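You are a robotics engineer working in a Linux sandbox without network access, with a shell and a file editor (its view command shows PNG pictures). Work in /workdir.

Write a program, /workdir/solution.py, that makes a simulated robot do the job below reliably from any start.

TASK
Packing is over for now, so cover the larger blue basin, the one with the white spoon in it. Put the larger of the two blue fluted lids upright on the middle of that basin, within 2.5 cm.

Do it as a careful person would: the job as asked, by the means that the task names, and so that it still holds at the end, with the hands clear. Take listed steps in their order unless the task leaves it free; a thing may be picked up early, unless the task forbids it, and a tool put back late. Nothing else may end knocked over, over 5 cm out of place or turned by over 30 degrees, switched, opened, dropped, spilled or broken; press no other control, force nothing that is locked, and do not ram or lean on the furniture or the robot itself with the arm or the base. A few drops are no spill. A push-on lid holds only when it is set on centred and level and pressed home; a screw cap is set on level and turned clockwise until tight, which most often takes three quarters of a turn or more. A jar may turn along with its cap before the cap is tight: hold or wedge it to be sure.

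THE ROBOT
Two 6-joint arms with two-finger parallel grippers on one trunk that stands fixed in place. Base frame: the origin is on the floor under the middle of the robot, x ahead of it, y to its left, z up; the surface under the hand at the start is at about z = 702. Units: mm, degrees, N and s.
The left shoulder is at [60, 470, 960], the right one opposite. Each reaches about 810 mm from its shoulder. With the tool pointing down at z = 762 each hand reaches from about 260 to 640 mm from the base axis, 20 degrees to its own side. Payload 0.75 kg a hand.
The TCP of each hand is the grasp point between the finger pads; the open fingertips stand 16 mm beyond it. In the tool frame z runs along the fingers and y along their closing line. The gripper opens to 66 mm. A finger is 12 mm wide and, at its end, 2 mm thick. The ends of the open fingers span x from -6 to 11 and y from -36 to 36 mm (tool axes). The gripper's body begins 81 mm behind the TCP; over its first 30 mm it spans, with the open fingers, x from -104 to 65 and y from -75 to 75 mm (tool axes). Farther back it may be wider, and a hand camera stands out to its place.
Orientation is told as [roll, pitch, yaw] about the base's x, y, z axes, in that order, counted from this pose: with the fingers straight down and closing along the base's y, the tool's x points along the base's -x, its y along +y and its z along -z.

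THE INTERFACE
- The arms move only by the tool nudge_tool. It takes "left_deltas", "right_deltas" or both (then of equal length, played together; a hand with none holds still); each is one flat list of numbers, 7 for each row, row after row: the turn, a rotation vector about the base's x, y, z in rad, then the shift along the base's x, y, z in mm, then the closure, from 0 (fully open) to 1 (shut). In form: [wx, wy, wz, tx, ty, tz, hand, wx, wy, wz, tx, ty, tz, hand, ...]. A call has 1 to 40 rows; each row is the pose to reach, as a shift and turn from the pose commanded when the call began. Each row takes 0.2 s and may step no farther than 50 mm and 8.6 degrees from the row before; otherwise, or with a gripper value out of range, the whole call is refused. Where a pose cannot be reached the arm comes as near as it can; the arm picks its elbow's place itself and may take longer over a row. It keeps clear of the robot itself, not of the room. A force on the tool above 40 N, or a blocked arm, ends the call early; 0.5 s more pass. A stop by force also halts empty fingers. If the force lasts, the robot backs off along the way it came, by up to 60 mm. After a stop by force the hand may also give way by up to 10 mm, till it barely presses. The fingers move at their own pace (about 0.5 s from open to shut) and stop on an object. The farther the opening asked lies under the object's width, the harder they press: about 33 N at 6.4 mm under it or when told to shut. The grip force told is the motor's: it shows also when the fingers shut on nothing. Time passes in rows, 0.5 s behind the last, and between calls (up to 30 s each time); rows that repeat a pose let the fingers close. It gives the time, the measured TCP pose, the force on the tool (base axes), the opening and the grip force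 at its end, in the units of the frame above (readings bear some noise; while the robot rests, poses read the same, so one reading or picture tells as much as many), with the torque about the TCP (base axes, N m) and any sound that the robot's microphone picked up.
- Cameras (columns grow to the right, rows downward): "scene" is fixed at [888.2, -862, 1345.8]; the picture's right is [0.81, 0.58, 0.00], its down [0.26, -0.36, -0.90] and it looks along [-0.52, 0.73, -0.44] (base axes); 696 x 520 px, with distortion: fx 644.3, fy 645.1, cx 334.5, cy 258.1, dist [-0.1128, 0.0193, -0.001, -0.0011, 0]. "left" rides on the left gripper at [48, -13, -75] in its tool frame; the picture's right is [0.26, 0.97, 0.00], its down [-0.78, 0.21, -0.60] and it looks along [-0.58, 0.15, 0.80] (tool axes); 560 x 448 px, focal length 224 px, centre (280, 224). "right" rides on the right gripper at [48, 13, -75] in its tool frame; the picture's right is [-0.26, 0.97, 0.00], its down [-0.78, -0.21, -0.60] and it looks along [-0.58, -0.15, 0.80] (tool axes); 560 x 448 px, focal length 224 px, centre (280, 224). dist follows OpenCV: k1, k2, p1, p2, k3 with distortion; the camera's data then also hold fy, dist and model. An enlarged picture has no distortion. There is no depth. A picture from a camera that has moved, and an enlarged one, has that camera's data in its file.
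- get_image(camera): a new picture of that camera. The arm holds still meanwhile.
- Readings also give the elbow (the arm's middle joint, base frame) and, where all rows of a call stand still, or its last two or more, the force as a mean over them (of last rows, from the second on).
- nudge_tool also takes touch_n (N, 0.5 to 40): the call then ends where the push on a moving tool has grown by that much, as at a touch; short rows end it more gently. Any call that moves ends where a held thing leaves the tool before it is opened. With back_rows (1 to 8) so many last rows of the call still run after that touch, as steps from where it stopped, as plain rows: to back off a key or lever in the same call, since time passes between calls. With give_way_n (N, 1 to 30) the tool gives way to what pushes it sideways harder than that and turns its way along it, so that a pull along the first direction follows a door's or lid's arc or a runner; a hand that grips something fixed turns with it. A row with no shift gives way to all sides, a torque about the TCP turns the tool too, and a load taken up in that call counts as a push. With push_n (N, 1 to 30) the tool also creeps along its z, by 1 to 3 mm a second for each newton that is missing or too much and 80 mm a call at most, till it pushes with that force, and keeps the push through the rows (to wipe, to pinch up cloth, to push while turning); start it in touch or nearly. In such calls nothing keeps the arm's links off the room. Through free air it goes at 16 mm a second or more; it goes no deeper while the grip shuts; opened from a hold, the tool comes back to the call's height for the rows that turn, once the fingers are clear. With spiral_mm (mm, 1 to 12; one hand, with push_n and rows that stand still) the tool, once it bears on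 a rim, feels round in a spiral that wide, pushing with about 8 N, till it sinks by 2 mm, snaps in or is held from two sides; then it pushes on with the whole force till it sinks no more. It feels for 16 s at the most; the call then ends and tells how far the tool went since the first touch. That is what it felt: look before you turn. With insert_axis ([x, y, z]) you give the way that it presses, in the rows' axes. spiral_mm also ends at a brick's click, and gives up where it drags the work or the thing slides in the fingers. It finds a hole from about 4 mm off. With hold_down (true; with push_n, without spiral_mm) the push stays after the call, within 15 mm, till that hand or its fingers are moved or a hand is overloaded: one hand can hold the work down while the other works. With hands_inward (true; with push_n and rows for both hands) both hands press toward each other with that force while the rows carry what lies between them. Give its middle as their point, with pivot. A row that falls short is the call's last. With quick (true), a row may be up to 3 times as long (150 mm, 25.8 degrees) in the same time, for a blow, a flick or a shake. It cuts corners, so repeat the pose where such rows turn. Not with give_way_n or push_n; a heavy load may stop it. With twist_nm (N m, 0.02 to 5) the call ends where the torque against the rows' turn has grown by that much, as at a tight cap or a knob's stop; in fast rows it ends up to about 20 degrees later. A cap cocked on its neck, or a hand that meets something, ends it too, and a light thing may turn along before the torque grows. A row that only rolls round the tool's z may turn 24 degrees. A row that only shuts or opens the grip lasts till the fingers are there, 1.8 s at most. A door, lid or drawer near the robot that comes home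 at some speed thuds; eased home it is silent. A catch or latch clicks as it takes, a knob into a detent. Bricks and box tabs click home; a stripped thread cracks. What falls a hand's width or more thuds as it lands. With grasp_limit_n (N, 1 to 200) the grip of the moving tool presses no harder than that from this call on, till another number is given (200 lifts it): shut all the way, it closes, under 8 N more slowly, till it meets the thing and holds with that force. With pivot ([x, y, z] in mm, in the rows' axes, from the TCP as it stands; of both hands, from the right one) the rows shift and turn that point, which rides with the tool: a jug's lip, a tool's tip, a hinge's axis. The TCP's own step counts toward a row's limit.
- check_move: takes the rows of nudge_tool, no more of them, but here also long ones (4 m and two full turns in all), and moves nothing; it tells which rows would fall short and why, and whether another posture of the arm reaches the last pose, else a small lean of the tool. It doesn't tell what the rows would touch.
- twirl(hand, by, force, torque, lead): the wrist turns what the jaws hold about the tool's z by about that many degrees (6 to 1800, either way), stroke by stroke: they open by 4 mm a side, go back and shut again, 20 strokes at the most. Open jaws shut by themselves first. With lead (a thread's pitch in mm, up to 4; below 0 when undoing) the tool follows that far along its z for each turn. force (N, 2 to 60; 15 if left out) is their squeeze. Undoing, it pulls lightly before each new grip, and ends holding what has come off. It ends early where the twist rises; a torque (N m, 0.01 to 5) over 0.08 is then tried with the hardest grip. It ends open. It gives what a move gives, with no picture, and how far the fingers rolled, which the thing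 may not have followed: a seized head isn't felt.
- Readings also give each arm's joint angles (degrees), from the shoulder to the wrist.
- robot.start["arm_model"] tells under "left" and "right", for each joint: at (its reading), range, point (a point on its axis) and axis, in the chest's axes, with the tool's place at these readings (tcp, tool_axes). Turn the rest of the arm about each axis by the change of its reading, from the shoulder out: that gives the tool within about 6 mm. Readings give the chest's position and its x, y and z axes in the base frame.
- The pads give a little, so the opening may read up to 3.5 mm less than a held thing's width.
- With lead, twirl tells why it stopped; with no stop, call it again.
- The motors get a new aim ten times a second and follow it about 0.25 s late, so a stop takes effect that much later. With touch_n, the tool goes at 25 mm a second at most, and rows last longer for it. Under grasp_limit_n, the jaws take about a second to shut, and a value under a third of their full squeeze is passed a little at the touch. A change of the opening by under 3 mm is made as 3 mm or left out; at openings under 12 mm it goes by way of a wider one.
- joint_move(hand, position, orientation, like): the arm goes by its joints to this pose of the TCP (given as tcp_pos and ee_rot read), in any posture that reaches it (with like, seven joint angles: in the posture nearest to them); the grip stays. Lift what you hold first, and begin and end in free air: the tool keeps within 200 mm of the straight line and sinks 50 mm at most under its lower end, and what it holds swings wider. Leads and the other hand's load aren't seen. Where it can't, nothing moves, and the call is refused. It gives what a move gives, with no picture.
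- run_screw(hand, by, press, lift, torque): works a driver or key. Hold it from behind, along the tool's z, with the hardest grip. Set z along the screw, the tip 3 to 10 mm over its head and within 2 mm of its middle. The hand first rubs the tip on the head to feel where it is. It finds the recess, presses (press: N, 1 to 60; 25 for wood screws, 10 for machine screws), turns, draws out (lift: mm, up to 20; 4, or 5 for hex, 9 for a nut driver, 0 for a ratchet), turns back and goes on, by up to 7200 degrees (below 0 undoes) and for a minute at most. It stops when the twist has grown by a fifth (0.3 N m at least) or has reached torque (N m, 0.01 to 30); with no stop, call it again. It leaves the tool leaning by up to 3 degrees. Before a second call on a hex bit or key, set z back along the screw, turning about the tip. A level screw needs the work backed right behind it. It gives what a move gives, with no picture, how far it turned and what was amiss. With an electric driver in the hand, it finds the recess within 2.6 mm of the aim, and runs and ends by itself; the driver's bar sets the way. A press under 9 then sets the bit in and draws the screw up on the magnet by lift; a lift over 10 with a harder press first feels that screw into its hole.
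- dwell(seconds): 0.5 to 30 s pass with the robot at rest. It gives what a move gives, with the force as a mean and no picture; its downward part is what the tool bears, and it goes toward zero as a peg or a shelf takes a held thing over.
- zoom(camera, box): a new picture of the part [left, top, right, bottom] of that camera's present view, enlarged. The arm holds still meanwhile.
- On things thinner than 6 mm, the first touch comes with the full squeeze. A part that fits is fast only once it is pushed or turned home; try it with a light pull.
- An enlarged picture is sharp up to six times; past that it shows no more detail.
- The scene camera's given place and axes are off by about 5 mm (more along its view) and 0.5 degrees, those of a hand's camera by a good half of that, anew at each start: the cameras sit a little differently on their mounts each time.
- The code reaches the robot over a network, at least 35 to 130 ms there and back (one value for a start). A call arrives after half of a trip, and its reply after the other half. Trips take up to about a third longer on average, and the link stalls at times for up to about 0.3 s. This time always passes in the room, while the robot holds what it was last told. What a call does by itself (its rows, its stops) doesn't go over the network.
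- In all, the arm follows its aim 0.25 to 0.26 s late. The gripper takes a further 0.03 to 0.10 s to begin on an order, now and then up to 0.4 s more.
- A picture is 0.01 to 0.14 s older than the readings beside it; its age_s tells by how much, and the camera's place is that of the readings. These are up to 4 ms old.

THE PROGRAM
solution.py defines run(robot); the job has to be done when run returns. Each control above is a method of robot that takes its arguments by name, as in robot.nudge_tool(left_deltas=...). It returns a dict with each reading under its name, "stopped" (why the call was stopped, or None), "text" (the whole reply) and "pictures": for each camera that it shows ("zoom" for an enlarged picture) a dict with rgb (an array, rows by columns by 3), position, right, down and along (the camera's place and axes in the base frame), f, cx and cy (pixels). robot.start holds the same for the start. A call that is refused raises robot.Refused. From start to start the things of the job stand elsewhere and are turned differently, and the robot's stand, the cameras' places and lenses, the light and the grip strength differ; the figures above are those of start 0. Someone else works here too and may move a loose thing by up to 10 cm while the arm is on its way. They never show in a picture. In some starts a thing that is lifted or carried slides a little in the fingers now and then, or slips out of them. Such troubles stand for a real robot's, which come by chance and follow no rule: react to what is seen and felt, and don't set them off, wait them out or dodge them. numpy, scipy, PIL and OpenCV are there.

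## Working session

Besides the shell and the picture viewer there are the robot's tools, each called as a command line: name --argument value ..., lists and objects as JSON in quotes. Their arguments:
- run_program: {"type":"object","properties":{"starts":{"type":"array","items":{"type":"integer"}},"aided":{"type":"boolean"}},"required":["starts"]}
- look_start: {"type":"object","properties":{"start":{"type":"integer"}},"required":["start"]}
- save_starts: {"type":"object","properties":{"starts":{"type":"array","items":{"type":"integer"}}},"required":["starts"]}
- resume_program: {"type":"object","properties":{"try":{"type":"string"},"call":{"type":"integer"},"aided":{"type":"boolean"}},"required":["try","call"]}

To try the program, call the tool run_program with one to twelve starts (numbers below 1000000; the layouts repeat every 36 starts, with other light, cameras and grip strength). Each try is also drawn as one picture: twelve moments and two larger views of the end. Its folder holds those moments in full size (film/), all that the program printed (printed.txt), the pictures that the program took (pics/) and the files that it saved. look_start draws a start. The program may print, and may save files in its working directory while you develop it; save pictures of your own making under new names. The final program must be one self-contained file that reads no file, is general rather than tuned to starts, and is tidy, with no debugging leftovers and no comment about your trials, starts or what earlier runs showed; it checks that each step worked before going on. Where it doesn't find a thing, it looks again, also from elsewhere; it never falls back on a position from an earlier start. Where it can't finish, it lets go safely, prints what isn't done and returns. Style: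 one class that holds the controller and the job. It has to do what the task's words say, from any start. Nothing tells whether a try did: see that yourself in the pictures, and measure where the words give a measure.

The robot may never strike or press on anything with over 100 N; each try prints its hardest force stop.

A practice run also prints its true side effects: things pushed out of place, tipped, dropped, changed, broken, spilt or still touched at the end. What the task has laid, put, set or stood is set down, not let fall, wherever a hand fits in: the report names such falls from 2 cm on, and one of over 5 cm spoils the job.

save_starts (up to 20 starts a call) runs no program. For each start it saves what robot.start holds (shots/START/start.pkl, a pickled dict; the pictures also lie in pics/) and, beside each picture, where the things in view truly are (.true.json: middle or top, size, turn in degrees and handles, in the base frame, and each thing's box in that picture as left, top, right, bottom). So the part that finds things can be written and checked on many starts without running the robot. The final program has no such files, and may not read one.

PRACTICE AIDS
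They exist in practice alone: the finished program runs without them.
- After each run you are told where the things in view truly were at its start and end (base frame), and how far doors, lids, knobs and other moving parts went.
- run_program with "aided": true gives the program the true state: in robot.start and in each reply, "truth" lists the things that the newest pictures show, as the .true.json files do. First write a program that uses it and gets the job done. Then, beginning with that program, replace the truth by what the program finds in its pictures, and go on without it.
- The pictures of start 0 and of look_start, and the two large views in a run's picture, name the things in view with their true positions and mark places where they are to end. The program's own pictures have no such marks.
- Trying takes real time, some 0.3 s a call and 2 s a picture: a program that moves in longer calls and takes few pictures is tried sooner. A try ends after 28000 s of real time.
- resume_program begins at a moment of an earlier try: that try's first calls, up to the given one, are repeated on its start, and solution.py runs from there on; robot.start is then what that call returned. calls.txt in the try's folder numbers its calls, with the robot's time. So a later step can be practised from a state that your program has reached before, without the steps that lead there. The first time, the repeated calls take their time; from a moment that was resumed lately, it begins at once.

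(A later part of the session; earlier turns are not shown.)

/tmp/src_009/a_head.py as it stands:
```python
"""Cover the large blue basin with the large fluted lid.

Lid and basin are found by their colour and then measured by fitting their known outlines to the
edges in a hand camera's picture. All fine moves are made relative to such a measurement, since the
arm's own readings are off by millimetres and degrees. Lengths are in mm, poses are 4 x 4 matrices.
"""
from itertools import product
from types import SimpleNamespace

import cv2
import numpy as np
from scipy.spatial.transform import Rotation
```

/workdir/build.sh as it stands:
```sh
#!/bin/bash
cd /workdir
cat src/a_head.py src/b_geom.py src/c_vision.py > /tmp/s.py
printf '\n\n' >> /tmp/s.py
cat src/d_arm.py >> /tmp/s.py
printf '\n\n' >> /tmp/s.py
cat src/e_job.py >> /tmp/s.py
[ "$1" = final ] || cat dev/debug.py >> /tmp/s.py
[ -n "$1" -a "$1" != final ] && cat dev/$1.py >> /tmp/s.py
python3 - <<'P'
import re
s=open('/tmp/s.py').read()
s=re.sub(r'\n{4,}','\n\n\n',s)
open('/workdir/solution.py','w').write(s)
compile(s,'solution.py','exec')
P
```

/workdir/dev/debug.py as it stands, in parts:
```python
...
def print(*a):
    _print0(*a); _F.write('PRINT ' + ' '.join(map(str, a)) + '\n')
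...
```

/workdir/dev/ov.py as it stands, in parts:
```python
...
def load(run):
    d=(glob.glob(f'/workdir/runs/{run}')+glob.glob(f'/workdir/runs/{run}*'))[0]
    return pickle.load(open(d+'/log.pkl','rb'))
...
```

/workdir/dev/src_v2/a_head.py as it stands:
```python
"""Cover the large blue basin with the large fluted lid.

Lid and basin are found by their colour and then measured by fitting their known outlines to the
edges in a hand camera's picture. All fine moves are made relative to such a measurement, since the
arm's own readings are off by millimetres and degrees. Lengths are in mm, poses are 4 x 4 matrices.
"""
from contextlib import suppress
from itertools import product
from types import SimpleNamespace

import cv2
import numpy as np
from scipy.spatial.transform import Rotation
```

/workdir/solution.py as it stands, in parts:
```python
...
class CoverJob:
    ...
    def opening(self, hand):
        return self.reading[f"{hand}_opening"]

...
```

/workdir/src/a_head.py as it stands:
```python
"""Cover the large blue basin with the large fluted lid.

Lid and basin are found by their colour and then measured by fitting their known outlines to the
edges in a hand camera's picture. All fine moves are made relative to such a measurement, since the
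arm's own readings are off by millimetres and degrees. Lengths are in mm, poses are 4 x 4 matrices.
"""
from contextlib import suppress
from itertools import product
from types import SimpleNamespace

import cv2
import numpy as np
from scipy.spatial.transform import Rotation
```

```bash
cd /workdir; cat solution.py | sed -n 780,1134p
```

```text
        """
        self.glide(hand, goal, 4)
        aim = self.tool(hand)[2, 3]
        while True:
            touched = self.reading[f"{hand}_wrist_force"][2] > TOUCH_N or self.tool(hand)[2, 3] > aim + 7
            if touched or self.tool(hand)[2, 3] < goal[2, 3] - depth:
                break
            self.send(hand, np.outer((0.5, 1, 1), (0, 0, -2, 0, 0, 0)))
            aim -= 2
        self.glide(hand, raised(self.tool(hand), 1.5), 4)
        return touched

    def set_fingers(self, hand, closure):
        self.closure[hand] = closure
        self.send(hand, np.zeros((4, 6)))

    def holds_knob(self, hand):
        return abs(self.opening(hand) - KNOB_WIDTH - 1) < 5

    # ---- seeing

    def look(self, camera):
        picture = self.robot.get_image(camera=camera)["pictures"][camera]
        if camera not in HANDS:
            return make_view(picture)
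        view = make_view(picture, finger_outlines(camera, self.opening(camera)))
        view.pose = about(self.tool(camera)[:3, 3], self.skew[camera]) @ view.pose
        return view

    def level_by(self, hand, fit):
        """The true pose of a thing that stands level. If it is well seen, the hand's lean is learnt from it."""
        if fit.share < 0.8:
            return flattened(fit.pose)
        fix = turn(np.cross(fit.pose[:3, 2], UP))
        self.skew[hand] = fix @ self.skew[hand]
        return about(self.tool(hand)[:3, 3], fix) @ fit.pose

    def go_above(self, pose, height=310.0):
        """Bring the better placed hand's camera over a thing, with the thing across its picture."""
        target = np.r_[pose[:2, 3], TABLE_Z]
        hands = sorted(HANDS, key=lambda hand: np.linalg.norm(self.shoulder(hand) - target))
        for lean, hand in product(np.radians([0, 10, 20, 30, 40]), hands):
            side = -side_of(hand)
            across = yaw_of(aligned(level_pose(0, 0, 0, yaw_of(pose) + side * np.radians(70)), side * 0.9))
            for yaw in (across, bearing(self.shoulder(hand), target)):
                post = backed(pointing(target, yaw, lean), height)
                if self.reaches(hand, post):
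                    self.park(other_hand(hand))
                    self.travel(hand, post)
                    return hand
        return None

    def see_basin(self, hand, guess):
        basin = locate(self.look(hand), BASIN, guess)
        return None if basin is None else self.level_by(hand, basin)

    def see_lid(self, hand, guess):
        """The lid's pose, or None. Where it lies on the basin, the basin is measured along with it."""
        view = self.look(hand)
        lid = locate(view, LID, guess)
        if lid is None:
            return None
        if leaning(lid.pose):
            return lid.pose
        if on_table(lid.pose):
            return self.level_by(hand, lid)
        basin = locate(view, BASIN, self.basin, lid.pose)
        if basin is None:
            return None
        self.basin = self.level_by(hand, basin)
        return self.basin @ np.linalg.inv(basin.pose) @ seated(view, basin.pose, lid.pose)

    def guesses(self, shape, last):
        """Places to look at: where the thing was, what the cameras show now, then what they show from elsewhere."""
        if last is not None:
            yield last
        for round_, y in enumerate((None, 300, 0, -300)):
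            if y is not None:
                self.go_above(level_pose(370, y, TABLE_Z, np.pi / 2), 400)
            other = (BASIN, self.basin) if shape is LID else None
            found = [entry for camera in ("scene",) + HANDS
                     for entry in search_table(self.look(camera), shape, WORK_AREA, other)]
            yield from [pose for score, pose in sorted(found, key=lambda entry: -entry[0]) if score > 0.3][:3]
            if shape is LID and round_ == 0:
                yield from (self.basin @ frame(shift) for shift in ((0, 0, SEAT_Z), (0, 170, 0), (0, -170, 0)))

    def find(self, shape, last, see):
        for guess in self.guesses(shape, last):
            hand = self.go_above(guess)
            pose = None if hand is None else see(hand, guess)
            if pose is not None:
                return pose
        self.vain_searches += 1
        raise RuntimeError(f"the large {shape.name} was not found")

    def close_in(self, hand, shape, pose, goal, stages):
        """Near a goal given in a thing's frame by stages of (distance, tolerance), measuring the thing at each."""
        for distance, tolerance in stages:
            self.move(hand, backed(pose @ goal, distance), tolerance)
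            fit = follow(self.look(hand), shape, pose)
            if likeness(fit) < (FLUTES_LIKE_ENOUGH if shape is FLUTES else LIKE_ENOUGH):
                raise RuntimeError(f"the {shape.name} is no longer where it was")
            pose = self.level_by(hand, fit) if on_table(pose) else fit.pose
        return pose

    def covered(self):
        seat = np.linalg.inv(self.basin) @ aligned(self.lid, yaw_of(self.basin))
        return (np.hypot(*seat[:2, 3]) < 12 and abs(seat[2, 3] - SEAT_Z) < 12 and tilt_of(seat) < 5
                and abs(yaw_of(seat)) < np.radians(8))

    # ---- planning

    def free_spot(self, lid):
        """The nearest pose from which the lid can rise without meeting the shelf or, from the table, the rim.

        It is never nearer to the robot, where the table ends.
        """
        steps = np.arange(-240, 241, 8)
        shifts = np.array([(x, y, 0) for x in steps[steps >= 0] for y in steps])
        edges = place(lid, LID_EDGE) + shifts[:, None]
        free = edges[..., 0].min(1) > SHELF_X + 15
        if on_table(lid):
            free &= beside_basin(self.basin, edges).min(1) > 18
        return shifted(lid, shifts[np.where(free, np.linalg.norm(shifts * (2, 1, 0), axis=1), np.inf).argmin()])

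    def route(self, start, end):
        """The lid's poses on its way from the start to just over the end."""
        clear = raised(self.free_spot(start), 15)
        passing = [place(stepped(clear, share * difference(clear, end)), LID_EDGE) for share in np.linspace(0, 1, 9)]
        crosses = beside_basin(self.basin, np.array(passing)).min() < 10
        height = self.basin[2, 3] + RIM_Z * crosses + CARRY_GAP
        high = raised(clear, max(height - place(clear, LID_EDGE)[:, 2].min(), 0))
        drawn_in = shifted(high, (min(end[0, 3] + 50 - high[0, 3], 0), 0, 0))  # keeps off what stands farther out
        return [clear, high, drawn_in, raised(end, height - end[2, 3])]

    def has_room(self, tool):
        points = place(tool, GRIPPER)
        at_rim = (np.abs(beside_basin(self.basin, points) + 10) < 14) & (points[:, 2] < self.basin[2, 3] + RIM_Z + 3)
        at_shelf = (points[:, 0] < SHELF_X + 5) & (points[:, 2] < SHELF_Z + 5)
        return not np.any(at_rim | at_shelf | (points[:, 2] < TABLE_Z))

    def choose_grip(self, start, end, leans, bend):
        """The hand, yaw and lean of a grip with which the lid can go from the start to the end, or None."""
        options = []
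        for hand, yaw, lean in product(HANDS, range(0, 360, 60), leans):
            outward = bearing(self.shoulder(hand), (start[:3, 3] + end[:3, 3]) / 2)
            askew = np.degrees(np.arccos(np.cos(yaw_of(end) + np.radians(yaw) - outward)))
            lengthwise = yaw % 180 == 0  # the camera then sees less of the lid
            far = np.linalg.norm(self.shoulder(hand) - start[:3, 3])
            tried = self.grips_tried.count((hand, yaw, lean))  # one that keeps failing gives way to another
            cost = abs(lean) + 20 * lengthwise + askew / 20 + far / 200 + 15 * (tried >= 3)
            if askew < 75 and tried < 6:
                options.append((cost, hand, yaw, lean))
        route = self.route(start, end)
        for _, hand, yaw, lean in sorted(options):
            grip = grip_pose(yaw, lean)
            tools = [backed(start @ grip, distance) for distance in (0, 40, LOOK_FROM)]
            tools += [backed(end @ grip, distance) for distance in (0, 40, 100 if on_table(end) else LOOK_FROM)]
            tools += [pose @ grip for pose in route]
            if all(self.has_room(tool) and self.reaches(hand, tool, bend) for tool in tools):
                return hand, yaw, lean
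        return None

    def relay_spots(self):
        """Places beside the basin from which the lid may be easier to reach.

        The table may end just before the basin's foot, so the lid's middle stays well beyond that line, and comes
        near to it only if it already lies so.
        """
        x, y = self.basin[:2, 3]
        side = np.sign(self.lid[1, 3] - y)
        in_line = np.clip(self.lid[0, 3], x - 70, x - 15) if on_table(self.lid) else x - 15
        spots = [self.free_spot(level_pose(out, y + side * beside, TABLE_Z, yaw_of(self.basin)))
                 for out in (in_line, x - 40) for beside in (205, 260, 320, 400)]
        if on_table(self.lid):
            return [spot for spot in spots if distance_between(spot, self.lid) > 20]
        return [spot for spot in spots if side * (spot[1, 3] - y) > 240]

    def plan(self):
        """The hand, grip and end of the next move: onto the basin, or else to a spot from which it can get there."""
        self.basin = aligned(self.basin, yaw_of(self.lid))
        seat, spots = raised(self.basin, RIM_Z), self.relay_spots()
        for effort, end in product(EFFORTS, [seat] + spots):
            choice = self.choose_grip(self.lid, end, *effort)
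            if choice is not None and (end is seat or not on_table(self.lid) or self.choose_grip(end, seat, *effort)):
                self.grips_tried.append(choice)
                return choice[0], grip_pose(*choice[1:]), end
        raise RuntimeError("neither hand can carry the lid from where it lies")

    # ---- watching the basin while the lid hides it from the hand that carries

    def post_watch(self, hand):
        """Set a hand aside with its camera on the basin."""
        side, target = side_of(hand), self.basin[:3, 3] + 30 * UP
        outermost = max(side * self.lid[1, 3], side * self.basin[1, 3])
        for beyond in (280, 340, 400):
            position = np.array([350, side * (outermost + beyond), 1070])
            post = pointing(position, bearing(position, target), np.arccos(unit(position - target)[2]))
            if self.reaches(hand, post):
                self.travel(hand, post, 25)
                return
        self.park(hand)

    def sight_basin(self, watcher):
        """The basin's pose as the watching hand sees it, or None where it has no good view."""
        fit = resight(self.look(watcher), BASIN, self.basin)
        return fit.pose if likeness(fit) > VERY_LIKE else None

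    def keep_watch(self, hand, sighted):
        """Follow the basin from where the other hand sighted it; gives the pose in which it sees it now."""
        view, to_watcher = self.look(other_hand(hand)), sighted @ np.linalg.inv(self.basin)
        lid = to_watcher @ self.tool(hand) @ self.held
        fit = fit_edges(view, BASIN, sighted, 4, FLAT_DOUBT, lid)
        if likeness(fit) < VERY_LIKE:
            steps = np.arange(-112, 113, 4)
            poses = sighted @ pose_grid(steps, steps, 0, np.radians(np.arange(-24, 25, 4)))
            fit = best_fit(view, BASIN, poses, 6, FLAT_DOUBT, lid)
        if distance_between(fit.pose, sighted) < 8:
            return sighted
        if likeness(fit) < VERY_LIKE:
            raise RuntimeError("the basin was lost from sight")
        self.basin = flattened(np.linalg.inv(to_watcher) @ fit.pose)
        return fit.pose

    # ---- handling the lid

    def look_along(self, hand, grip, see, pose):
        """Measure a thing from where the way to it begins."""
        self.travel(hand, backed(pose @ grip, LOOK_FROM))
        seen = see(hand, pose)
        if seen is None or distance_between(seen, pose) > 60 or leaning(seen) != leaning(pose):
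            raise RuntimeError("things are no longer where they were")
        return seen

    def pick(self, hand, grip):
        first = self.lid = self.look_along(hand, grip, self.see_lid, self.lid)
        on_rim = not (on_table(first) or leaning(first))
        self.lid = self.close_in(hand, FLUTES if on_rim else LID, first, grip, [(110, 5), (45, 4), (12, 3)])
        if on_rim:
            self.basin = shifted(self.basin, self.lid[:3, 3] - first[:3, 3])
        self.move(hand, backed(self.lid @ grip, 12), 2.5)
        self.feel_down(hand, self.lid @ frame((0, 0, 3)) @ grip, 3 if leaning(first) else 7)
        self.held = np.linalg.inv(self.tool(hand)) @ self.lid
        self.set_fingers(hand, 1.0)
        self.check_hold(hand)

    def check_hold(self, hand):
        """Make sure that the lid is in the fingers, and note how it sits there."""
        if not self.holds_knob(hand):
            raise RuntimeError("the fingers don't hold the knob")
        tool = self.tool(hand)
        self.held = np.linalg.inv(tool) @ after_sliding(self.look(hand), tool, tool @ self.held)

    def carry(self, hand, pose, tolerance=6.0):
        goal = pose @ np.linalg.inv(self.held)
        if self.miss(hand, goal) > tolerance:
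            self.move(hand, goal, tolerance)
            self.check_hold(hand)

    def set_down(self, hand, end):
        self.carry(hand, raised(end, 14), 3.0)
        if not self.feel_down(hand, raised(end, 1) @ np.linalg.inv(self.held), 20):
            raise RuntimeError("nothing takes the lid's weight")
        self.release(hand)

    def release(self, hand):
        """Free the knob, and open the fingers wide only once they are clear of the dome."""
        self.lid, self.held = self.tool(hand) @ self.held, None
        self.set_fingers(hand, 0.42)
        self.glide(hand, backed(self.tool(hand), 30), 8)
        self.set_fingers(hand, 0.0)
        self.glide(hand, backed(self.tool(hand), 70), 15)

    def shift_lid(self):
        """Pick the lid up and set it on the basin or, where no hand reaches both, beside it."""
        hand, grip, end = self.plan()
        watcher, sighted, skew = other_hand(hand), None, None
        if on_table(self.lid) and not on_table(end):
            self.post_watch(watcher)
            goal = raised(grip, RIM_Z)
            self.basin = self.look_along(hand, goal, self.see_basin, self.basin)
            self.basin = self.close_in(hand, BASIN, self.basin, goal, [(100, 5)])
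            sighted, skew = self.sight_basin(watcher), self.skew[hand]
        else:
            self.park(watcher)
        self.pick(hand, grip)
        *lifting, above = self.route(self.lid, end if on_table(end) else raised(self.basin, RIM_Z))
        for pose in lifting:
            self.carry(hand, pose)
        if skew is not None:
            self.skew[hand] = skew  # the lean that the hand has over the basin
        self.carry(hand, above)
        if sighted is not None:
            self.stay_over_basin(hand, sighted)
        self.set_down(hand, end if on_table(end) else raised(self.basin, RIM_Z))

    def stay_over_basin(self, hand, sighted):
        """Bring the lid to just over the rim, following the basin if it moves."""
        for _ in range(4):
            before = self.basin
            for gap in (CARRY_GAP, 14):
                self.carry(hand, raised(before, RIM_Z + gap), 4.0)
                sighted = self.keep_watch(hand, sighted)
                if self.basin is not before:
                    self.carry(hand, raised(before, RIM_Z + CARRY_GAP))
                    break
            else:
                return
        raise RuntimeError("the basin doesn't stay in its place")

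    def let_go(self, hand):
        """After trouble, open a hand; a lid that is still in it is first set back where it lay."""
        if self.held is not None and self.closure[hand]:
            self.set_fingers(hand, 1.0)
            if self.holds_knob(hand) and self.tool(hand)[2, 3] > (self.lid @ np.linalg.inv(self.held))[2, 3] + 8:
                try:
                    back = self.free_spot(self.lid)
                    for pose in self.route(self.tool(hand) @ self.held, back)[1:]:
                        self.carry(hand, pose)
                    self.set_down(hand, back)
                    return
                except (RuntimeError, self.robot.Refused):
                    if self.holds_knob(hand):
                        self.feel_down(hand, self.tool(hand), 150)
            self.release(hand)
        elif self.closure[hand] or self.opening(hand) < 55:
            self.set_fingers(hand, 0.0)

    def run(self):
        trouble = "it could not be set on"
        for attempt in range(TRIES + 1):
            try:
                for hand in HANDS:
                    self.let_go(hand)
                self.basin = self.find(BASIN, self.basin, self.see_basin)
                self.lid = self.find(LID, self.lid, self.see_lid)
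                if self.covered():
                    print("Done: the large lid lies on the middle of the large basin.")
                    return
                if attempt < TRIES:
                    self.shift_lid()
            except (RuntimeError, self.robot.Refused) as error:
                trouble = error
                if attempt == TRIES or self.vain_searches == SEARCHES:
                    break
                print(f"Starting afresh, since {error}.")
        for hand in HANDS:
            with suppress(RuntimeError, self.robot.Refused):
                self.let_go(hand)
                self.park(hand)
        print(f"Not done: the large lid is not on the middle of the large basin ({trouble}).")


def run(robot):
    CoverJob(robot).run()
```

View /workdir/runs/019_start648013/film.png

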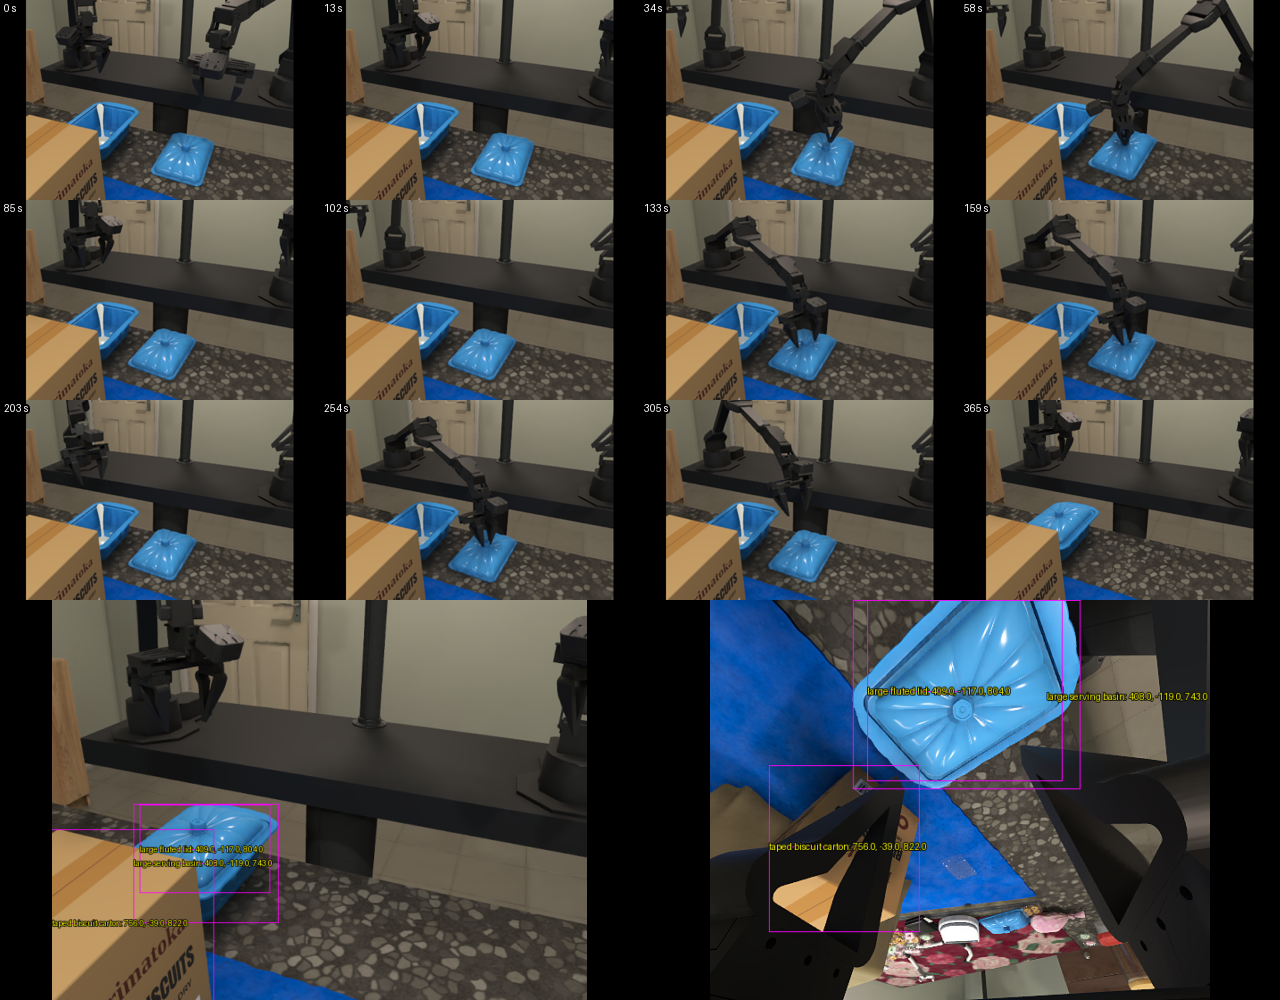

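```bash
cd /workdir; ls runs/019_start648013/pics | head -200 | tr '\n' ' '; echo; cat dev/debug.py; cat dev/tr.py; f=$(ls runs/019_start648013/pics/*.json | head -1); cat $f
```

```text
000_left.json 000_left.png 000_right.json 000_right.png 000_scene.json 000_scene.png 001_scene.json 001_scene.png 002_left.json 002_left.png 003_right.json 003_right.png 008_right.json 008_right.png 009_scene.json 009_scene.png 010_left.json 010_left.png 011_right.json 011_right.png 015_left.json 015_left.png 018_left.json 018_left.png 020_left.json 020_left.png 023_left.json 023_left.png 025_left.json 025_left.png 035_left.json 035_left.png 037_left.json 037_left.png 039_left.json 039_left.png 042_left.json 042_left.png 044_left.json 044_left.png 065_right.json 065_right.png 070_left.json 070_left.png 074_right.json 074_right.png 077_right.json 077_right.png 078_left.json 078_left.png 080_right.json 080_right.png 084_right.json 084_right.png 086_right.json 086_right.png 088_right.json 088_right.png 099_right.json 099_right.png 101_right.json 101_right.png 107_right.json 107_right.png 113_right.json 113_right.png 115_right.json 115_right.png 132_right.json 132_right.png 136_left.json 136_left.png 139_right.json 139_right.png 142_right.json 142_right.png 143_left.json 143_left.png 145_right.json 145_right.png 148_right.json 148_right.png 151_right.json 151_right.png 153_right.json 153_right.png 162_right.json 162_right.png 164_right.json 164_right.png 166_right.json 166_right.png 171_right.json 171_right.png 174_right.json 174_right.png 177_right.json 177_right.png 195_right.json 195_right.png 198_left.json 198_left.png 202_right.json 202_right.png 204_right.json 204_right.png 205_left.json 205_left.png 207_right.json 207_right.png 210_right.json 210_right.png 212_right.json 212_right.png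 214_right.json 214_right.png 222_right.json 222_right.png 225_right.json 225_right.png 227_right.json 227_right.png 230_right.json 230_right.png 232_right.json 232_right.png 233_left.json 233_left.png 235_right.json 235_right.png 236_left.json 236_left.png 255_right.json 255_right.png 256_right.json 256_right.png 


# ==== debug wrapper (dev builds only)
import pickle as _pk, traceback as _tb
np.set_printoptions(precision=1, suppress=True, linewidth=200)
_LOG = []
def _show(p):
    return f'{p[:3,3]} yaw {np.degrees(yaw_of(p)):.1f} tilt {np.degrees(turn_between(level_pose(0,0,0,yaw_of(p)),p))[:2]}'
_fit0 = fit_edges
def fit_edges(view, shape, guess, *a, **kw):
    kw = dict(zip(('reach', 'doubt', 'lid'), a), **kw)
    r = _fit0(view, shape, guess, **kw)
    k = getattr(view, 'index', -1)
    _LOG.append(('fit', k, shape.name, guess, dict(kw, flutes=shape is FLUTES), vars(r)))
    if r.share > 0.5 or shape is FLUTES and r.inner > .3: _F.write(f'  fit v{k} {shape.name} {_show(r.pose)} d {np.linalg.norm(r.pose[:3,3]-guess[:3,3]):.1f} sh {r.share:.2f} n {r.count} sp {r.spread:.1f} in {r.inner:.2f} ls {r.lines:.2f}\n')
    return r
_mv0 = make_view
def make_view(picture, covered=()):
    v = _mv0(picture, covered); v.picture = picture; v.covered = covered
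    return v
_look0 = CoverJob.look
def _look(self, camera, *a, **k):
    g0 = self.robot.get_image; got = []
    class R:
        def get_image(_, **kw): got.append(g0(**kw)); return got[0]
    r0 = self.robot; self.robot = R()
    try: v = _look0(self, camera, *a, **k)
    finally: self.robot = r0
    tr = got[0].get('truth') or []
    if isinstance(tr, dict): tr = tr.get('things', [])
    tr = {t['name']: t for t in tr if t['name'].startswith('large')}
    now = ' '.join(f"{n[6]}:{t['centre']} y{t['yaw']} t{t['tilt']}" for n, t in sorted(tr.items()))
    if len(tr) == 2 and now != getattr(self, '_now', None) and not any(self.closure.values()): _F.write('TRUE ' + now + '\n'); self._now = now
    v.index = sum(e[0] == 'view' for e in _LOG)
    ok, png = cv2.imencode('.png', np.asarray(v.picture['rgb']))
    _LOG.append(('view', v.index, camera, dict(v.picture, rgb=png), v.covered, v.pose.copy(), self.tool(camera) if camera in HANDS else None, tr))
    _F.write(f'look v{v.index} {camera} t {self.reading["clock"]}\n')
    return v
CoverJob.look = _look
_glide0 = CoverJob.glide
def _glide(self, hand, goal, *a, **k):
    e0 = difference(self.tool(hand), goal); t0 = self.read_tool(hand); tr0 = self.trail[hand].copy()
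    try:
        return _glide0(self, hand, goal, *a, **k)
    finally:
        e = difference(self.tool(hand), goal)
        _LOG.append(('glide', hand, t0, tr0, self.as_read(hand, goal), self.read_tool(hand), self.closure[hand]))
        _F.write(f'    glide {hand} to {goal[:3,3]} way {e0[:3]} err {e[:3]} {np.degrees(e[3:])} F {self.reading[hand+"_wrist_force"]} op {self.opening(hand)} {self.reading["stopped"] or ""}\n')
CoverJob.glide = _glide
_send0 = CoverJob.send
def _send(self, hand, steps):
    _send0(self, hand, steps)
    if len(steps) == 3 and steps[2][2] == -2: _F.write(f'      creep {self.tool(hand)[:3,3]} F {self.reading[hand+"_wrist_force"]}\n')
CoverJob.send = _send
def _trace(name):
    f0 = getattr(CoverJob, name, None)
    if f0 is None: return
    def f(self, *a, **k):
        _F.write(f'> {name} {[x if isinstance(x,(str,float,int)) else getattr(x,"name","") for x in a]}\n')
        r = f0(self, *a, **k)
        _F.write(f'< {name} {_show(r) if isinstance(r,np.ndarray) and r.shape==(4,4) else r if isinstance(r,(bool,str,type(None))) else ""} op {self.opening("left")} {self.opening("right")}\n')
        return r
    setattr(CoverJob, name, f)
for _n in 'find see_lid see_basin pick shift_lid close_in sight_basin check_hold keep_watch feel_down set_down covered'.split(): _trace(_n)
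_print0 = print
def print(*a):
    _print0(*a); _F.write('PRINT ' + ' '.join(map(str, a)) + '\n')
_run0 = run
def run(robot):
    global _F
    _F = open('trace.txt', 'w'); del _LOG[:]
    try:
        _run0(robot)
    except Exception:
        print(_tb.format_exc()[-700:])
    finally:
        _F.close(); _pk.dump(_LOG, open('log.pkl', 'wb'))

_plan0 = CoverJob.plan
def _plan(self):
    h, g, e = _plan0(self)
    _F.write(f'PLAN {h} yaw {np.degrees(np.arctan2(-g[0,1], g[1,1])):.0f} lean {np.degrees(np.arccos(-g[2,2])):.0f} end {_show(e)}\n')
    return h, g, e
CoverJob.plan = _plan

_slid0 = after_sliding
def after_sliding(view, tool, lid):
    p = _slid0(view, tool, lid); _LOG.append(('held', view.index, lid, p))
    if p is not lid: _F.write(f'SLID v{view.index} {difference(lid,p)[:3]} {np.degrees(difference(lid,p)[5]):.0f}\n')
    return p
"""python3 tr.py run [from to]: compact trace; keeps only the best fit per view and shape"""
import sys,re,glob
d=glob.glob(f'/workdir/runs/{sys.argv[1]}')[0]
L=open(d+'/trace.txt').read().split('\n'); out=[]; best={}
for l in L:
    m=re.match(r'  fit (v\d+) (\w+) .* sh ([\d.]+) n (\d+) sp \S+ in ([\d.]+)',l)
    if m:
        k=m[1],m[2]; sc=int(m[4])*(.5+float(m[5]))
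        if k in best:
            if sc>best[k][0]: out[best[k][1]]=l; best[k]=(sc,best[k][1])
        else: best[k]=(sc,len(out)); out.append(l)
    elif l.startswith('look') and ' scene' not in l or l.startswith(('> check_hold','< check_hold','> see_','> feel','> covered','> keep','< keep','< shift')): 
        if l.startswith('look') and '-l' in sys.argv: out.append(l)
    else: out.append(re.sub(r'\[\s+','[',re.sub(r'(?<=\S) +',' ',l)).replace("glide ",""))
a=[int(x) for x in sys.argv[2:] if x.lstrip('-').isdigit()] or [0,9999]
for i,l in enumerate(out):
    if a[0]<=i<a[1]: print(i,re.sub(r'(?<=\S) +',' ',l)[:175])
{"position": [387.2, 234.7, 1026.5], "right": [-0.2545, 0.967, 0.01], "down": [0.7822, 0.1996, 0.5901], "along": [0.5687, 0.158, -0.8072], "f": 224.1, "cx": 280.0, "cy": 224.0, "age_s": 0.022}
```

```bash
cd /workdir; python3 - <<'P'
import json,glob,cv2,numpy as np
d='runs/019_start648013/pics/'
names=['088_right','099_right','101_right','107_right','113_right','115_right','162_right','164_right','166_right','171_right','174_right','177_right']
ims=[]
for n in names:
    j=json.load(open(d+n+'.json')); print(n,j['position'],j['along'])
    im=cv2.imread(d+n+'.png'); im=cv2.resize(im,(420,336)); cv2.putText(im,n,(5,20),0,0.7,(0,255,255),2); ims.append(im)
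cv2.imwrite('dev/stops648.png',np.vstack([np.hstack(ims[i:i+3]) for i in range(0,12,3)]))
for n in ['222_right','225_right','227_right','230_right','232_right','235_right']:
    j=json.load(open(d+n+'.json')); print(n,j['position'],j['along'])
P
```

```text
088_right [316.0, 54.5, 817.9] [0.6091, 0.6032, -0.5151]
099_right [319.8, 60.8, 810.5] [0.6133, 0.6045, -0.5084]
101_right [317.3, 57.2, 821.9] [0.6109, 0.6016, -0.5146]
107_right [318.3, 60.4, 945.9] [0.6122, 0.6029, -0.5115]
113_right [318.7, 58.5, 848.6] [0.6114, 0.6034, -0.5121]
115_right [317.1, 57.6, 823.0] [0.6149, 0.6037, -0.5074]
162_right [320.9, 60.1, 811.2] [0.6178, 0.6041, -0.5033]
164_right [319.4, 59.8, 821.8] [0.6066, 0.6022, -0.5192]
166_right [323.5, 62.9, 928.5] [0.6117, 0.6044, -0.5104]
171_right [324.3, 62.7, 946.8] [0.6114, 0.609, -0.5053]
174_right [317.0, 55.7, 848.9] [0.629, 0.602, -0.4919]
177_right [319.2, 60.9, 822.1] [0.6274, 0.6008, -0.4955]
222_right [319.2, 55.8, 801.1] [0.6456, 0.6582, -0.387]
225_right [318.0, 54.0, 810.1] [0.6458, 0.6567, -0.3897]
227_right [319.1, 56.0, 917.5] [0.6437, 0.6585, -0.3898]
230_right [350.4, -181.2, 915.6] [0.6049, 0.6922, -0.3938]
232_right [350.2, -182.2, 923.0] [0.6156, 0.6839, -0.3917]
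235_right [349.9, -179.9, 894.4] [0.6132, 0.6867, -0.3905]
```

View /workdir/dev/stops648.png

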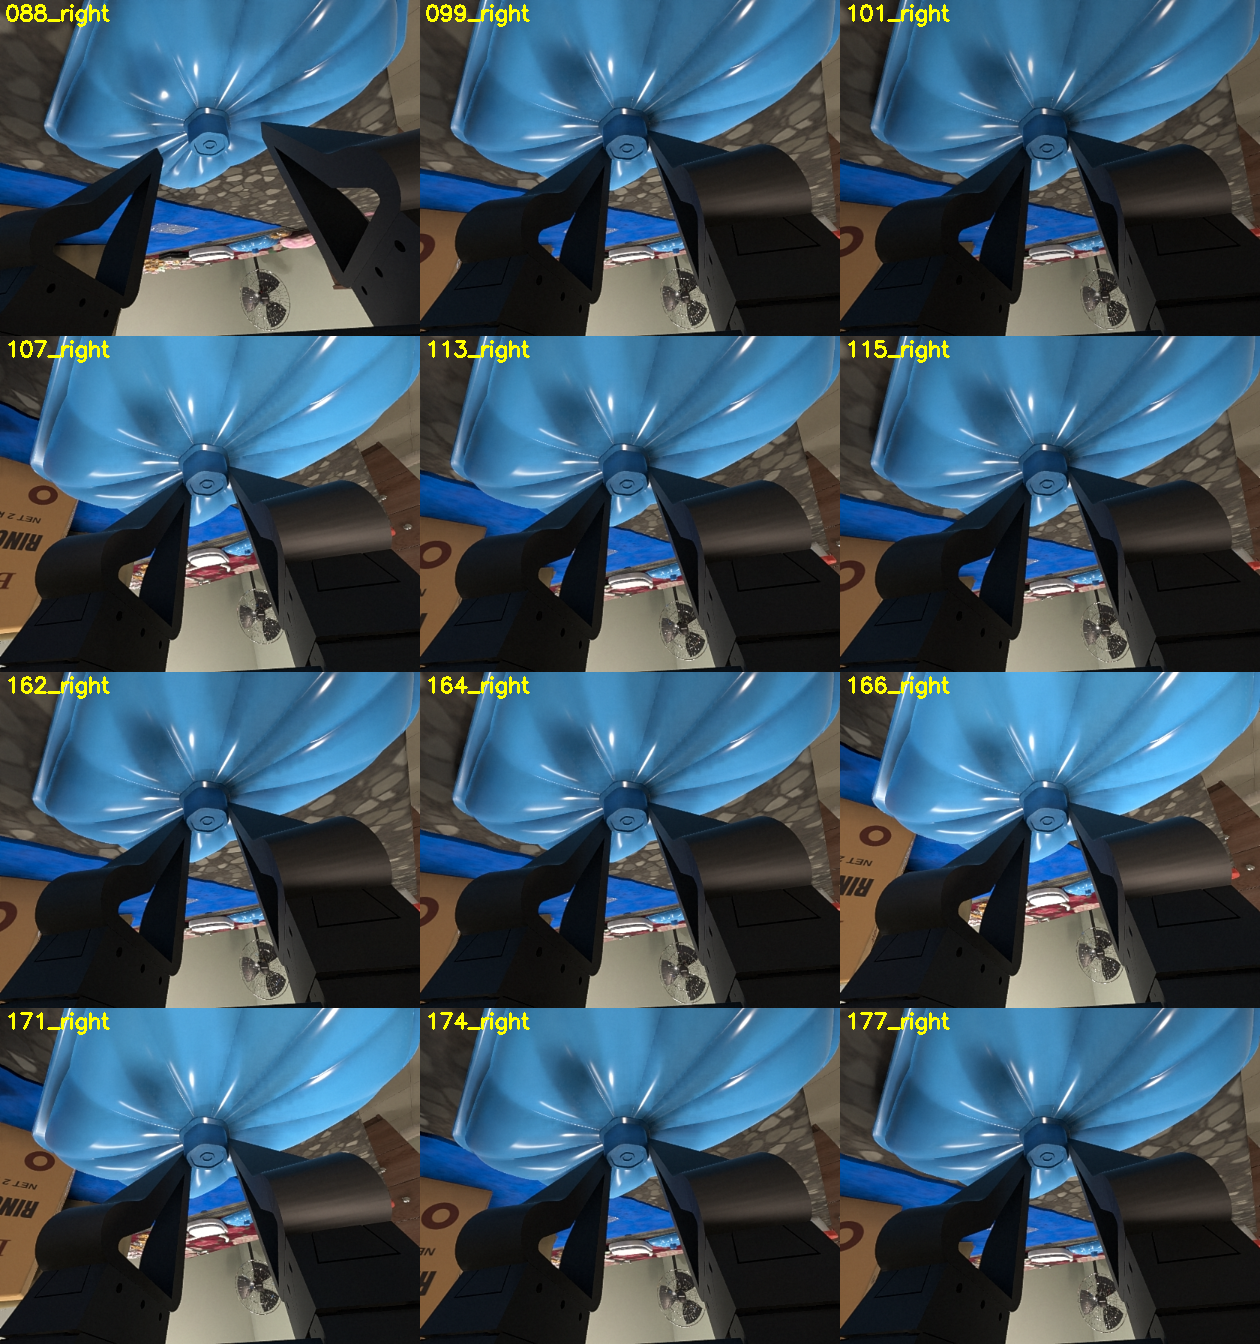

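```bash
cd /workdir; cp solution.py dev/final_v3.py; rm -rf dev/src_v3; cp -r src dev/src_v3
python3 - <<'P'
s=open('dev/debug.py').read()
s=s.replace("""op {self.opening(hand)} {self.reading["stopped"] or ""}\\n')""","""op {self.opening(hand)} J {self.reading[hand+"_joint angles"]} {self.reading["stopped"] or ""}\\n')""")
open('dev/debug.py','w').write(s)
P
./build.sh; grep -n 'joint angles' solution.py
```

```text
593:    """The tool's pose at these joint angles, and how it changes with each of them."""
731:        read = np.radians(self.reading[f"{hand}_joint angles"])[JOINTS]
1182:        _F.write(f'    glide {hand} to {goal[:3,3]} way {e0[:3]} err {e[:3]} {np.degrees(e[3:])} F {self.reading[hand+"_wrist_force"]} op {self.opening(hand)} J {self.reading[hand+"_joint angles"]} {self.reading["stopped"] or ""}\n')
```

run_program --starts '[648013]' --aided true

```text
start 648013: the program ran to its end; ended at 202 s after 117 calls; force stops 0; side effects: none; picture: runs/020_start648013/film.png
truly, at the start (base frame, mm): large fluted lid middle [373.0, 171.0, 726.0], turned -90.0 degrees; large serving basin middle [408.0, -120.0, 743.0], turned -90.0 degrees; serving spoon middle [381.0, -129.0, 747.0], turned 39.0 degrees; icing crumb middle [353.0, -115.0, 707.0], turned -92.0 degrees; broken biscuit middle [356.0, -88.0, 709.0], turned -92.0 degrees; icing crumb middle [338.0, -91.0, 707.0], turned -92.0 degrees; ring biscuit middle [484.0, -126.0, 711.0], turned -92.0 degrees; icing crumb middle [360.0, -70.0, 708.0], turned -93.0 degrees; icing crumb middle [339.0, -81.0, 707.0], turned -92.0 degrees; icing crumb middle [344.0, -70.0, 708.0], turned -92.0 degrees; ring biscuit middle [485.0, -87.0, 712.0], turned -92.0 degrees; crumpled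 film bag middle [683.0, 268.0, 710.0], its own corners [[642.0, 213.0, 710.0], [711.0, 206.0, 711.0], [723.0, 316.0, 709.0], [653.0, 323.0, 709.0]], 100% lying open; taped biscuit carton middle [756.0, -39.0, 822.0], turned -88.0 degrees
truly, at the end (base frame, mm): large fluted lid middle [406.0, -121.0, 807.0], turned -91.0 degrees; large serving basin middle [407.0, -120.0, 743.0], turned -90.0 degrees; serving spoon middle [382.0, -128.0, 747.0], turned 39.0 degrees; taped biscuit carton middle [756.0, -39.0, 822.0], turned -88.0 degrees
Starting afresh, since the lid is no longer where it was.
Done: the large lid lies on the middle of the large basin.
```

```bash
cd /workdir; grep -E 'PLAN|PRINT|TRUE|glide right' runs/020_start648013/trace.txt | sed -E 's/ +/ /g; s/\[ /[/g' | cut -c1-200 | tail -45
```

```text
TRUE f:[373.0, 171.0, 726.0] y-90.0 t0 s:[408.0, -120.0, 743.0] y-90.0 t0
 glide right to [410. -122. 1012.] way [17.1 19.6 41.7] err [-0.2 -1.8 5.2] [0.3 -2.1 -0.1] F [-18.5, -17.7, -8.6] op 66.0 J [44.5, 29.9, 0.0, 57.0, 1.2, 94.8, -25.6] 
 glide right to [340. -440. 1030.] way [-70.2 -319.8 23.2] err [0. 0.6 -11.8] [-0.1 1.4 -0.1] F [13.2, 1.9, 3.9] op 66.0 J [4.9, -16.9, 0.0, 111.4, 1.4, 81.9, -23.9] 
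PLAN left yaw -60 lean 0 end [372. 94.2 702. ] yaw -1.7 tilt [0. 0.]
TRUE f:[405.0, 120.0, 726.0] y-90.0 t0 s:[408.0, -120.0, 743.0] y-90.0 t0
PRINT Starting afresh, since the lid is no longer where it was.
 glide right to [407. -110.8 1012. ] way [68.9 330.4 -29.3] err [-1.5 0.8 11.1] [0.8 -0.8 0.1] F [-16.2, -17.1, -7.5] op 66.0 J [46.0, 28.3, 0.0, 60.8, -0.4, 89.4, -22.3] 
 glide right to [340. -440. 1030.] way [-68.5 -328.4 29.1] err [-2. 0. -10.4] [-0. 1.2 -0.2] F [12.7, 3.2, 5.1] op 66.0 J [5.0, -16.3, 0.0, 111.1, 1.5, 81.9, -24.1] 
PLAN left yaw -60 lean 0 end [366.9 94.1 702. ] yaw -1.8 tilt [0. 0.]
 glide right to [406.9 -110.9 1012. ] way [67.7 329.3 -29.1] err [-3.3 -0.4 12.5] [0.9 -0.8 0.3] F [-16.6, -18.2, -8.1] op 66.0 J [45.9, 28.8, 0.0, 60.2, -0.4, 89.5, -22.0] 
TRUE f:[369.0, 99.0, 726.0] y-94.0 t0 s:[408.0, -120.0, 743.0] y-90.0 t0
 glide right to [340. -440. 1030.] way [-70.2 -329.5 30.5] err [1.7 -0.7 -13.3] [-0.2 1.1 -0.4] F [12.2, 2.4, 5.1] op 66.0 J [5.1, -17.1, 0.0, 111.2, 1.7, 82.5, -24.1] 
PLAN right yaw 60 lean 21 end [406.6 -110.8 783.5] yaw -1.7 tilt [0. 0.]
 glide right to [361.8 -183.4 1050.2] way [24.6 256.3 7.6] err [-2.2 -0.8 8.3] [0.9 -0.9 0.2] F [-10.8, -10.0, -5.1] op 66.0 J [40.5, -2.4, 0.0, 99.3, 6.9, 61.8, -19.9] 
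 glide right to [387.8 -145. 932.8] way [23.8 37.6 -109.1] err [2. 1.1 -1. ] [-0.2 0.1 -0. ] F [1.8, -0.5, 5.3] op 66.0 J [42.6, 9.9, 0.0, 105.5, 7.9, 41.9, -20.4] 
 glide right to [325.7 17.8 966.8] way [-60.1 163.9 33. ] err [-0. 0.8 8. ] [0.6 0.2 0.3] F [-8.8, -18.2, -4.5] op 66.0 J [62.2, 25.7, 0.0, 76.3, -2.8, 55.3, 3.5] 
 glide right to [347.1 77.2 859.5] way [21.4 60.2 -99.3] err [0.7 3.2 2.3] [0.5 0.3 -0.3] F [-9.2, -19.2, 0.8] op 66.0 J [63.2, 44.3, 0.0, 63.6, -3.9, 49.5, 10.5] 
 glide right to [358. 94.7 798.4] way [11.6 20.7 -58.8] err [0.3 1.6 -0.3] [-0.4 0.2 0.2] F [-6.7, -10.7, 4.0] op 66.0 J [62.9, 53.5, 0.0, 57.8, -3.5, 44.9, 10.8] 
 glide right to [364.6 105.3 768.5] way [6.9 12.2 -30.2] err [2.1 2.5 3.4] [0.5 -0.3 0.2] F [-14.2, -27.5, 4.5] op 66.0 J [62.8, 60.7, 0.0, 49.8, -3.0, 47.2, 10.3] 
 glide right to [364.6 105.3 768.5] way [2.1 2.5 3.4] err [-0.5 -0.7 0.1] [-0.2 -0.2 -0.5] F [-14.2, -25.9, 4.7] op 66.0 J [62.6, 61.0, 0.0, 48.8, -2.4, 47.2, 9.0] 
 glide right to [367.4 109. 760.2] way [2.3 3. -8.2] err [-1.7 -0.2 0. ] [-0.1 0.3 0.2] F [-14.2, -28.7, 3.8] op 66.0 J [62.6, 63.5, 0.0, 45.3, -3.0, 48.5, 10.0] 
 glide right to [370.4 111.6 761.4] way [0. 0. 1.5] err [-0.6 -2.1 -5. ] [-0.1 -0. 0.2] F [-7.4, -15.7, -2.5] op 66.0 J [62.6, 63.6, 0.0, 44.0, -3.1, 48.8, 10.3] 
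 glide right to [371. 113.7 781.4] way [-0.9 -1.5 14.1] err [1.5 4.3 12.8] [1.5 -0.5 -0.2] F [-2.8, -5.3, -2.7] op 23.0 J [62.6, 63.3, 0.0, 43.7, -3.2, 50.9, 10.0] 
 glide right to [371. 113.7 781.4] way [1.5 4.3 12.8] err [-0. -0.1 -0.9] [-0.2 -0.2 0.3] F [13.6, 25.4, -7.8] op 23.0 J [62.6, 62.1, 0.0, 43.9, -2.9, 50.4, 10.5] 
 glide right to [371. 113.7 886. ] way [-0. -0.1 103.7] err [-1. -3.7 -0. ] [-0.1 -0.1 -0.1] F [-3.2, -7.0, -8.8] op 22.8 J [62.7, 57.5, 0.0, 33.0, -2.4, 65.9, 9.3] 
 glide right to [409.2 -109.1 886. ] way [37.2 -226.5 -0. ] err [1. -1.3 -10.2] [-0.6 0. -0.4] F [12.9, 13.9, -2.4] op 22.8 J [44.0, 19.7, 0.0, 99.3, 9.0, 36.8, -20.2] 
 glide right to [409.2 -109.1 886. ] way [1. -1.3 -10.2] err [1.1 -0.4 1.4] [-0.2 -0.2 -0.2] F [2.6, 2.2, 6.4] op 22.8 J [44.0, 20.8, 0.0, 99.9, 9.0, 35.4, -20.0] 
 glide right to [409.2 -109.1 862. ] way [1.1 -0.4 -22.6] err [0.5 0.7 0.5] [0.1 0. -0.2] F [1.2, 0.0, 4.2] op 22.8 J [44.0, 23.1, 0.0, 101.3, 9.0, 31.9, -20.5] 
 glide right to [409.2 -109.1 849. ] way [0.5 0.7 -12.5] err [0.7 1. -0.8] [0. 0.2 0.3] F [3.3, 2.4, 5.1] op 22.8 J [44.1, 24.2, 0.0, 102.2, 9.2, 29.7, -20.3] 
 glide right to [409.2 -107.7 847.5] way [0. 0. 1.5] err [0.1 0.1 1.1] [0.1 -0.1 -0. ] F [0.7, 1.0, -5.8] op 22.8 J [44.2, 24.7, 0.0, 102.3, 9.8, 28.4, -20.8] 
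 glide right to [402.7 -117.2 874.3] way [-6.3 -9.8 27.6] err [-0.6 1.1 2.4] [0.5 -0.2 0.2] F [11.1, 11.5, -5.2] op 38.8 J [43.8, 20.3, 0.0, 103.6, 9.0, 32.0, -20.1] 
 glide right to [388.7 -141.2 936.4] way [-14.3 -22.4 64.7] err [-1.6 -0.6 -1.2] [-0.2 0.5 0.3] F [12.3, 11.3, -2.5] op 65.8 J [42.7, 10.0, 0.0, 104.9, 7.8, 40.7, -19.2] 
 glide right to [407.4 -111.5 1012. ] way [17.8 30.2 74.1] err [-2.9 -2.6 7.2] [0.4 -0.8 -0.3] F [-16.5, -18.4, -8.4] op 65.8 J [45.9, 28.9, 0.0, 59.0, 0.0, 90.3, -22.4] 
TRUE f:[406.0, -121.0, 807.0] y-91.0 t3 s:[407.0, -120.0, 743.0] y-90.0 t0
PRINT Done: the large lid lies on the middle of the large basin.
```

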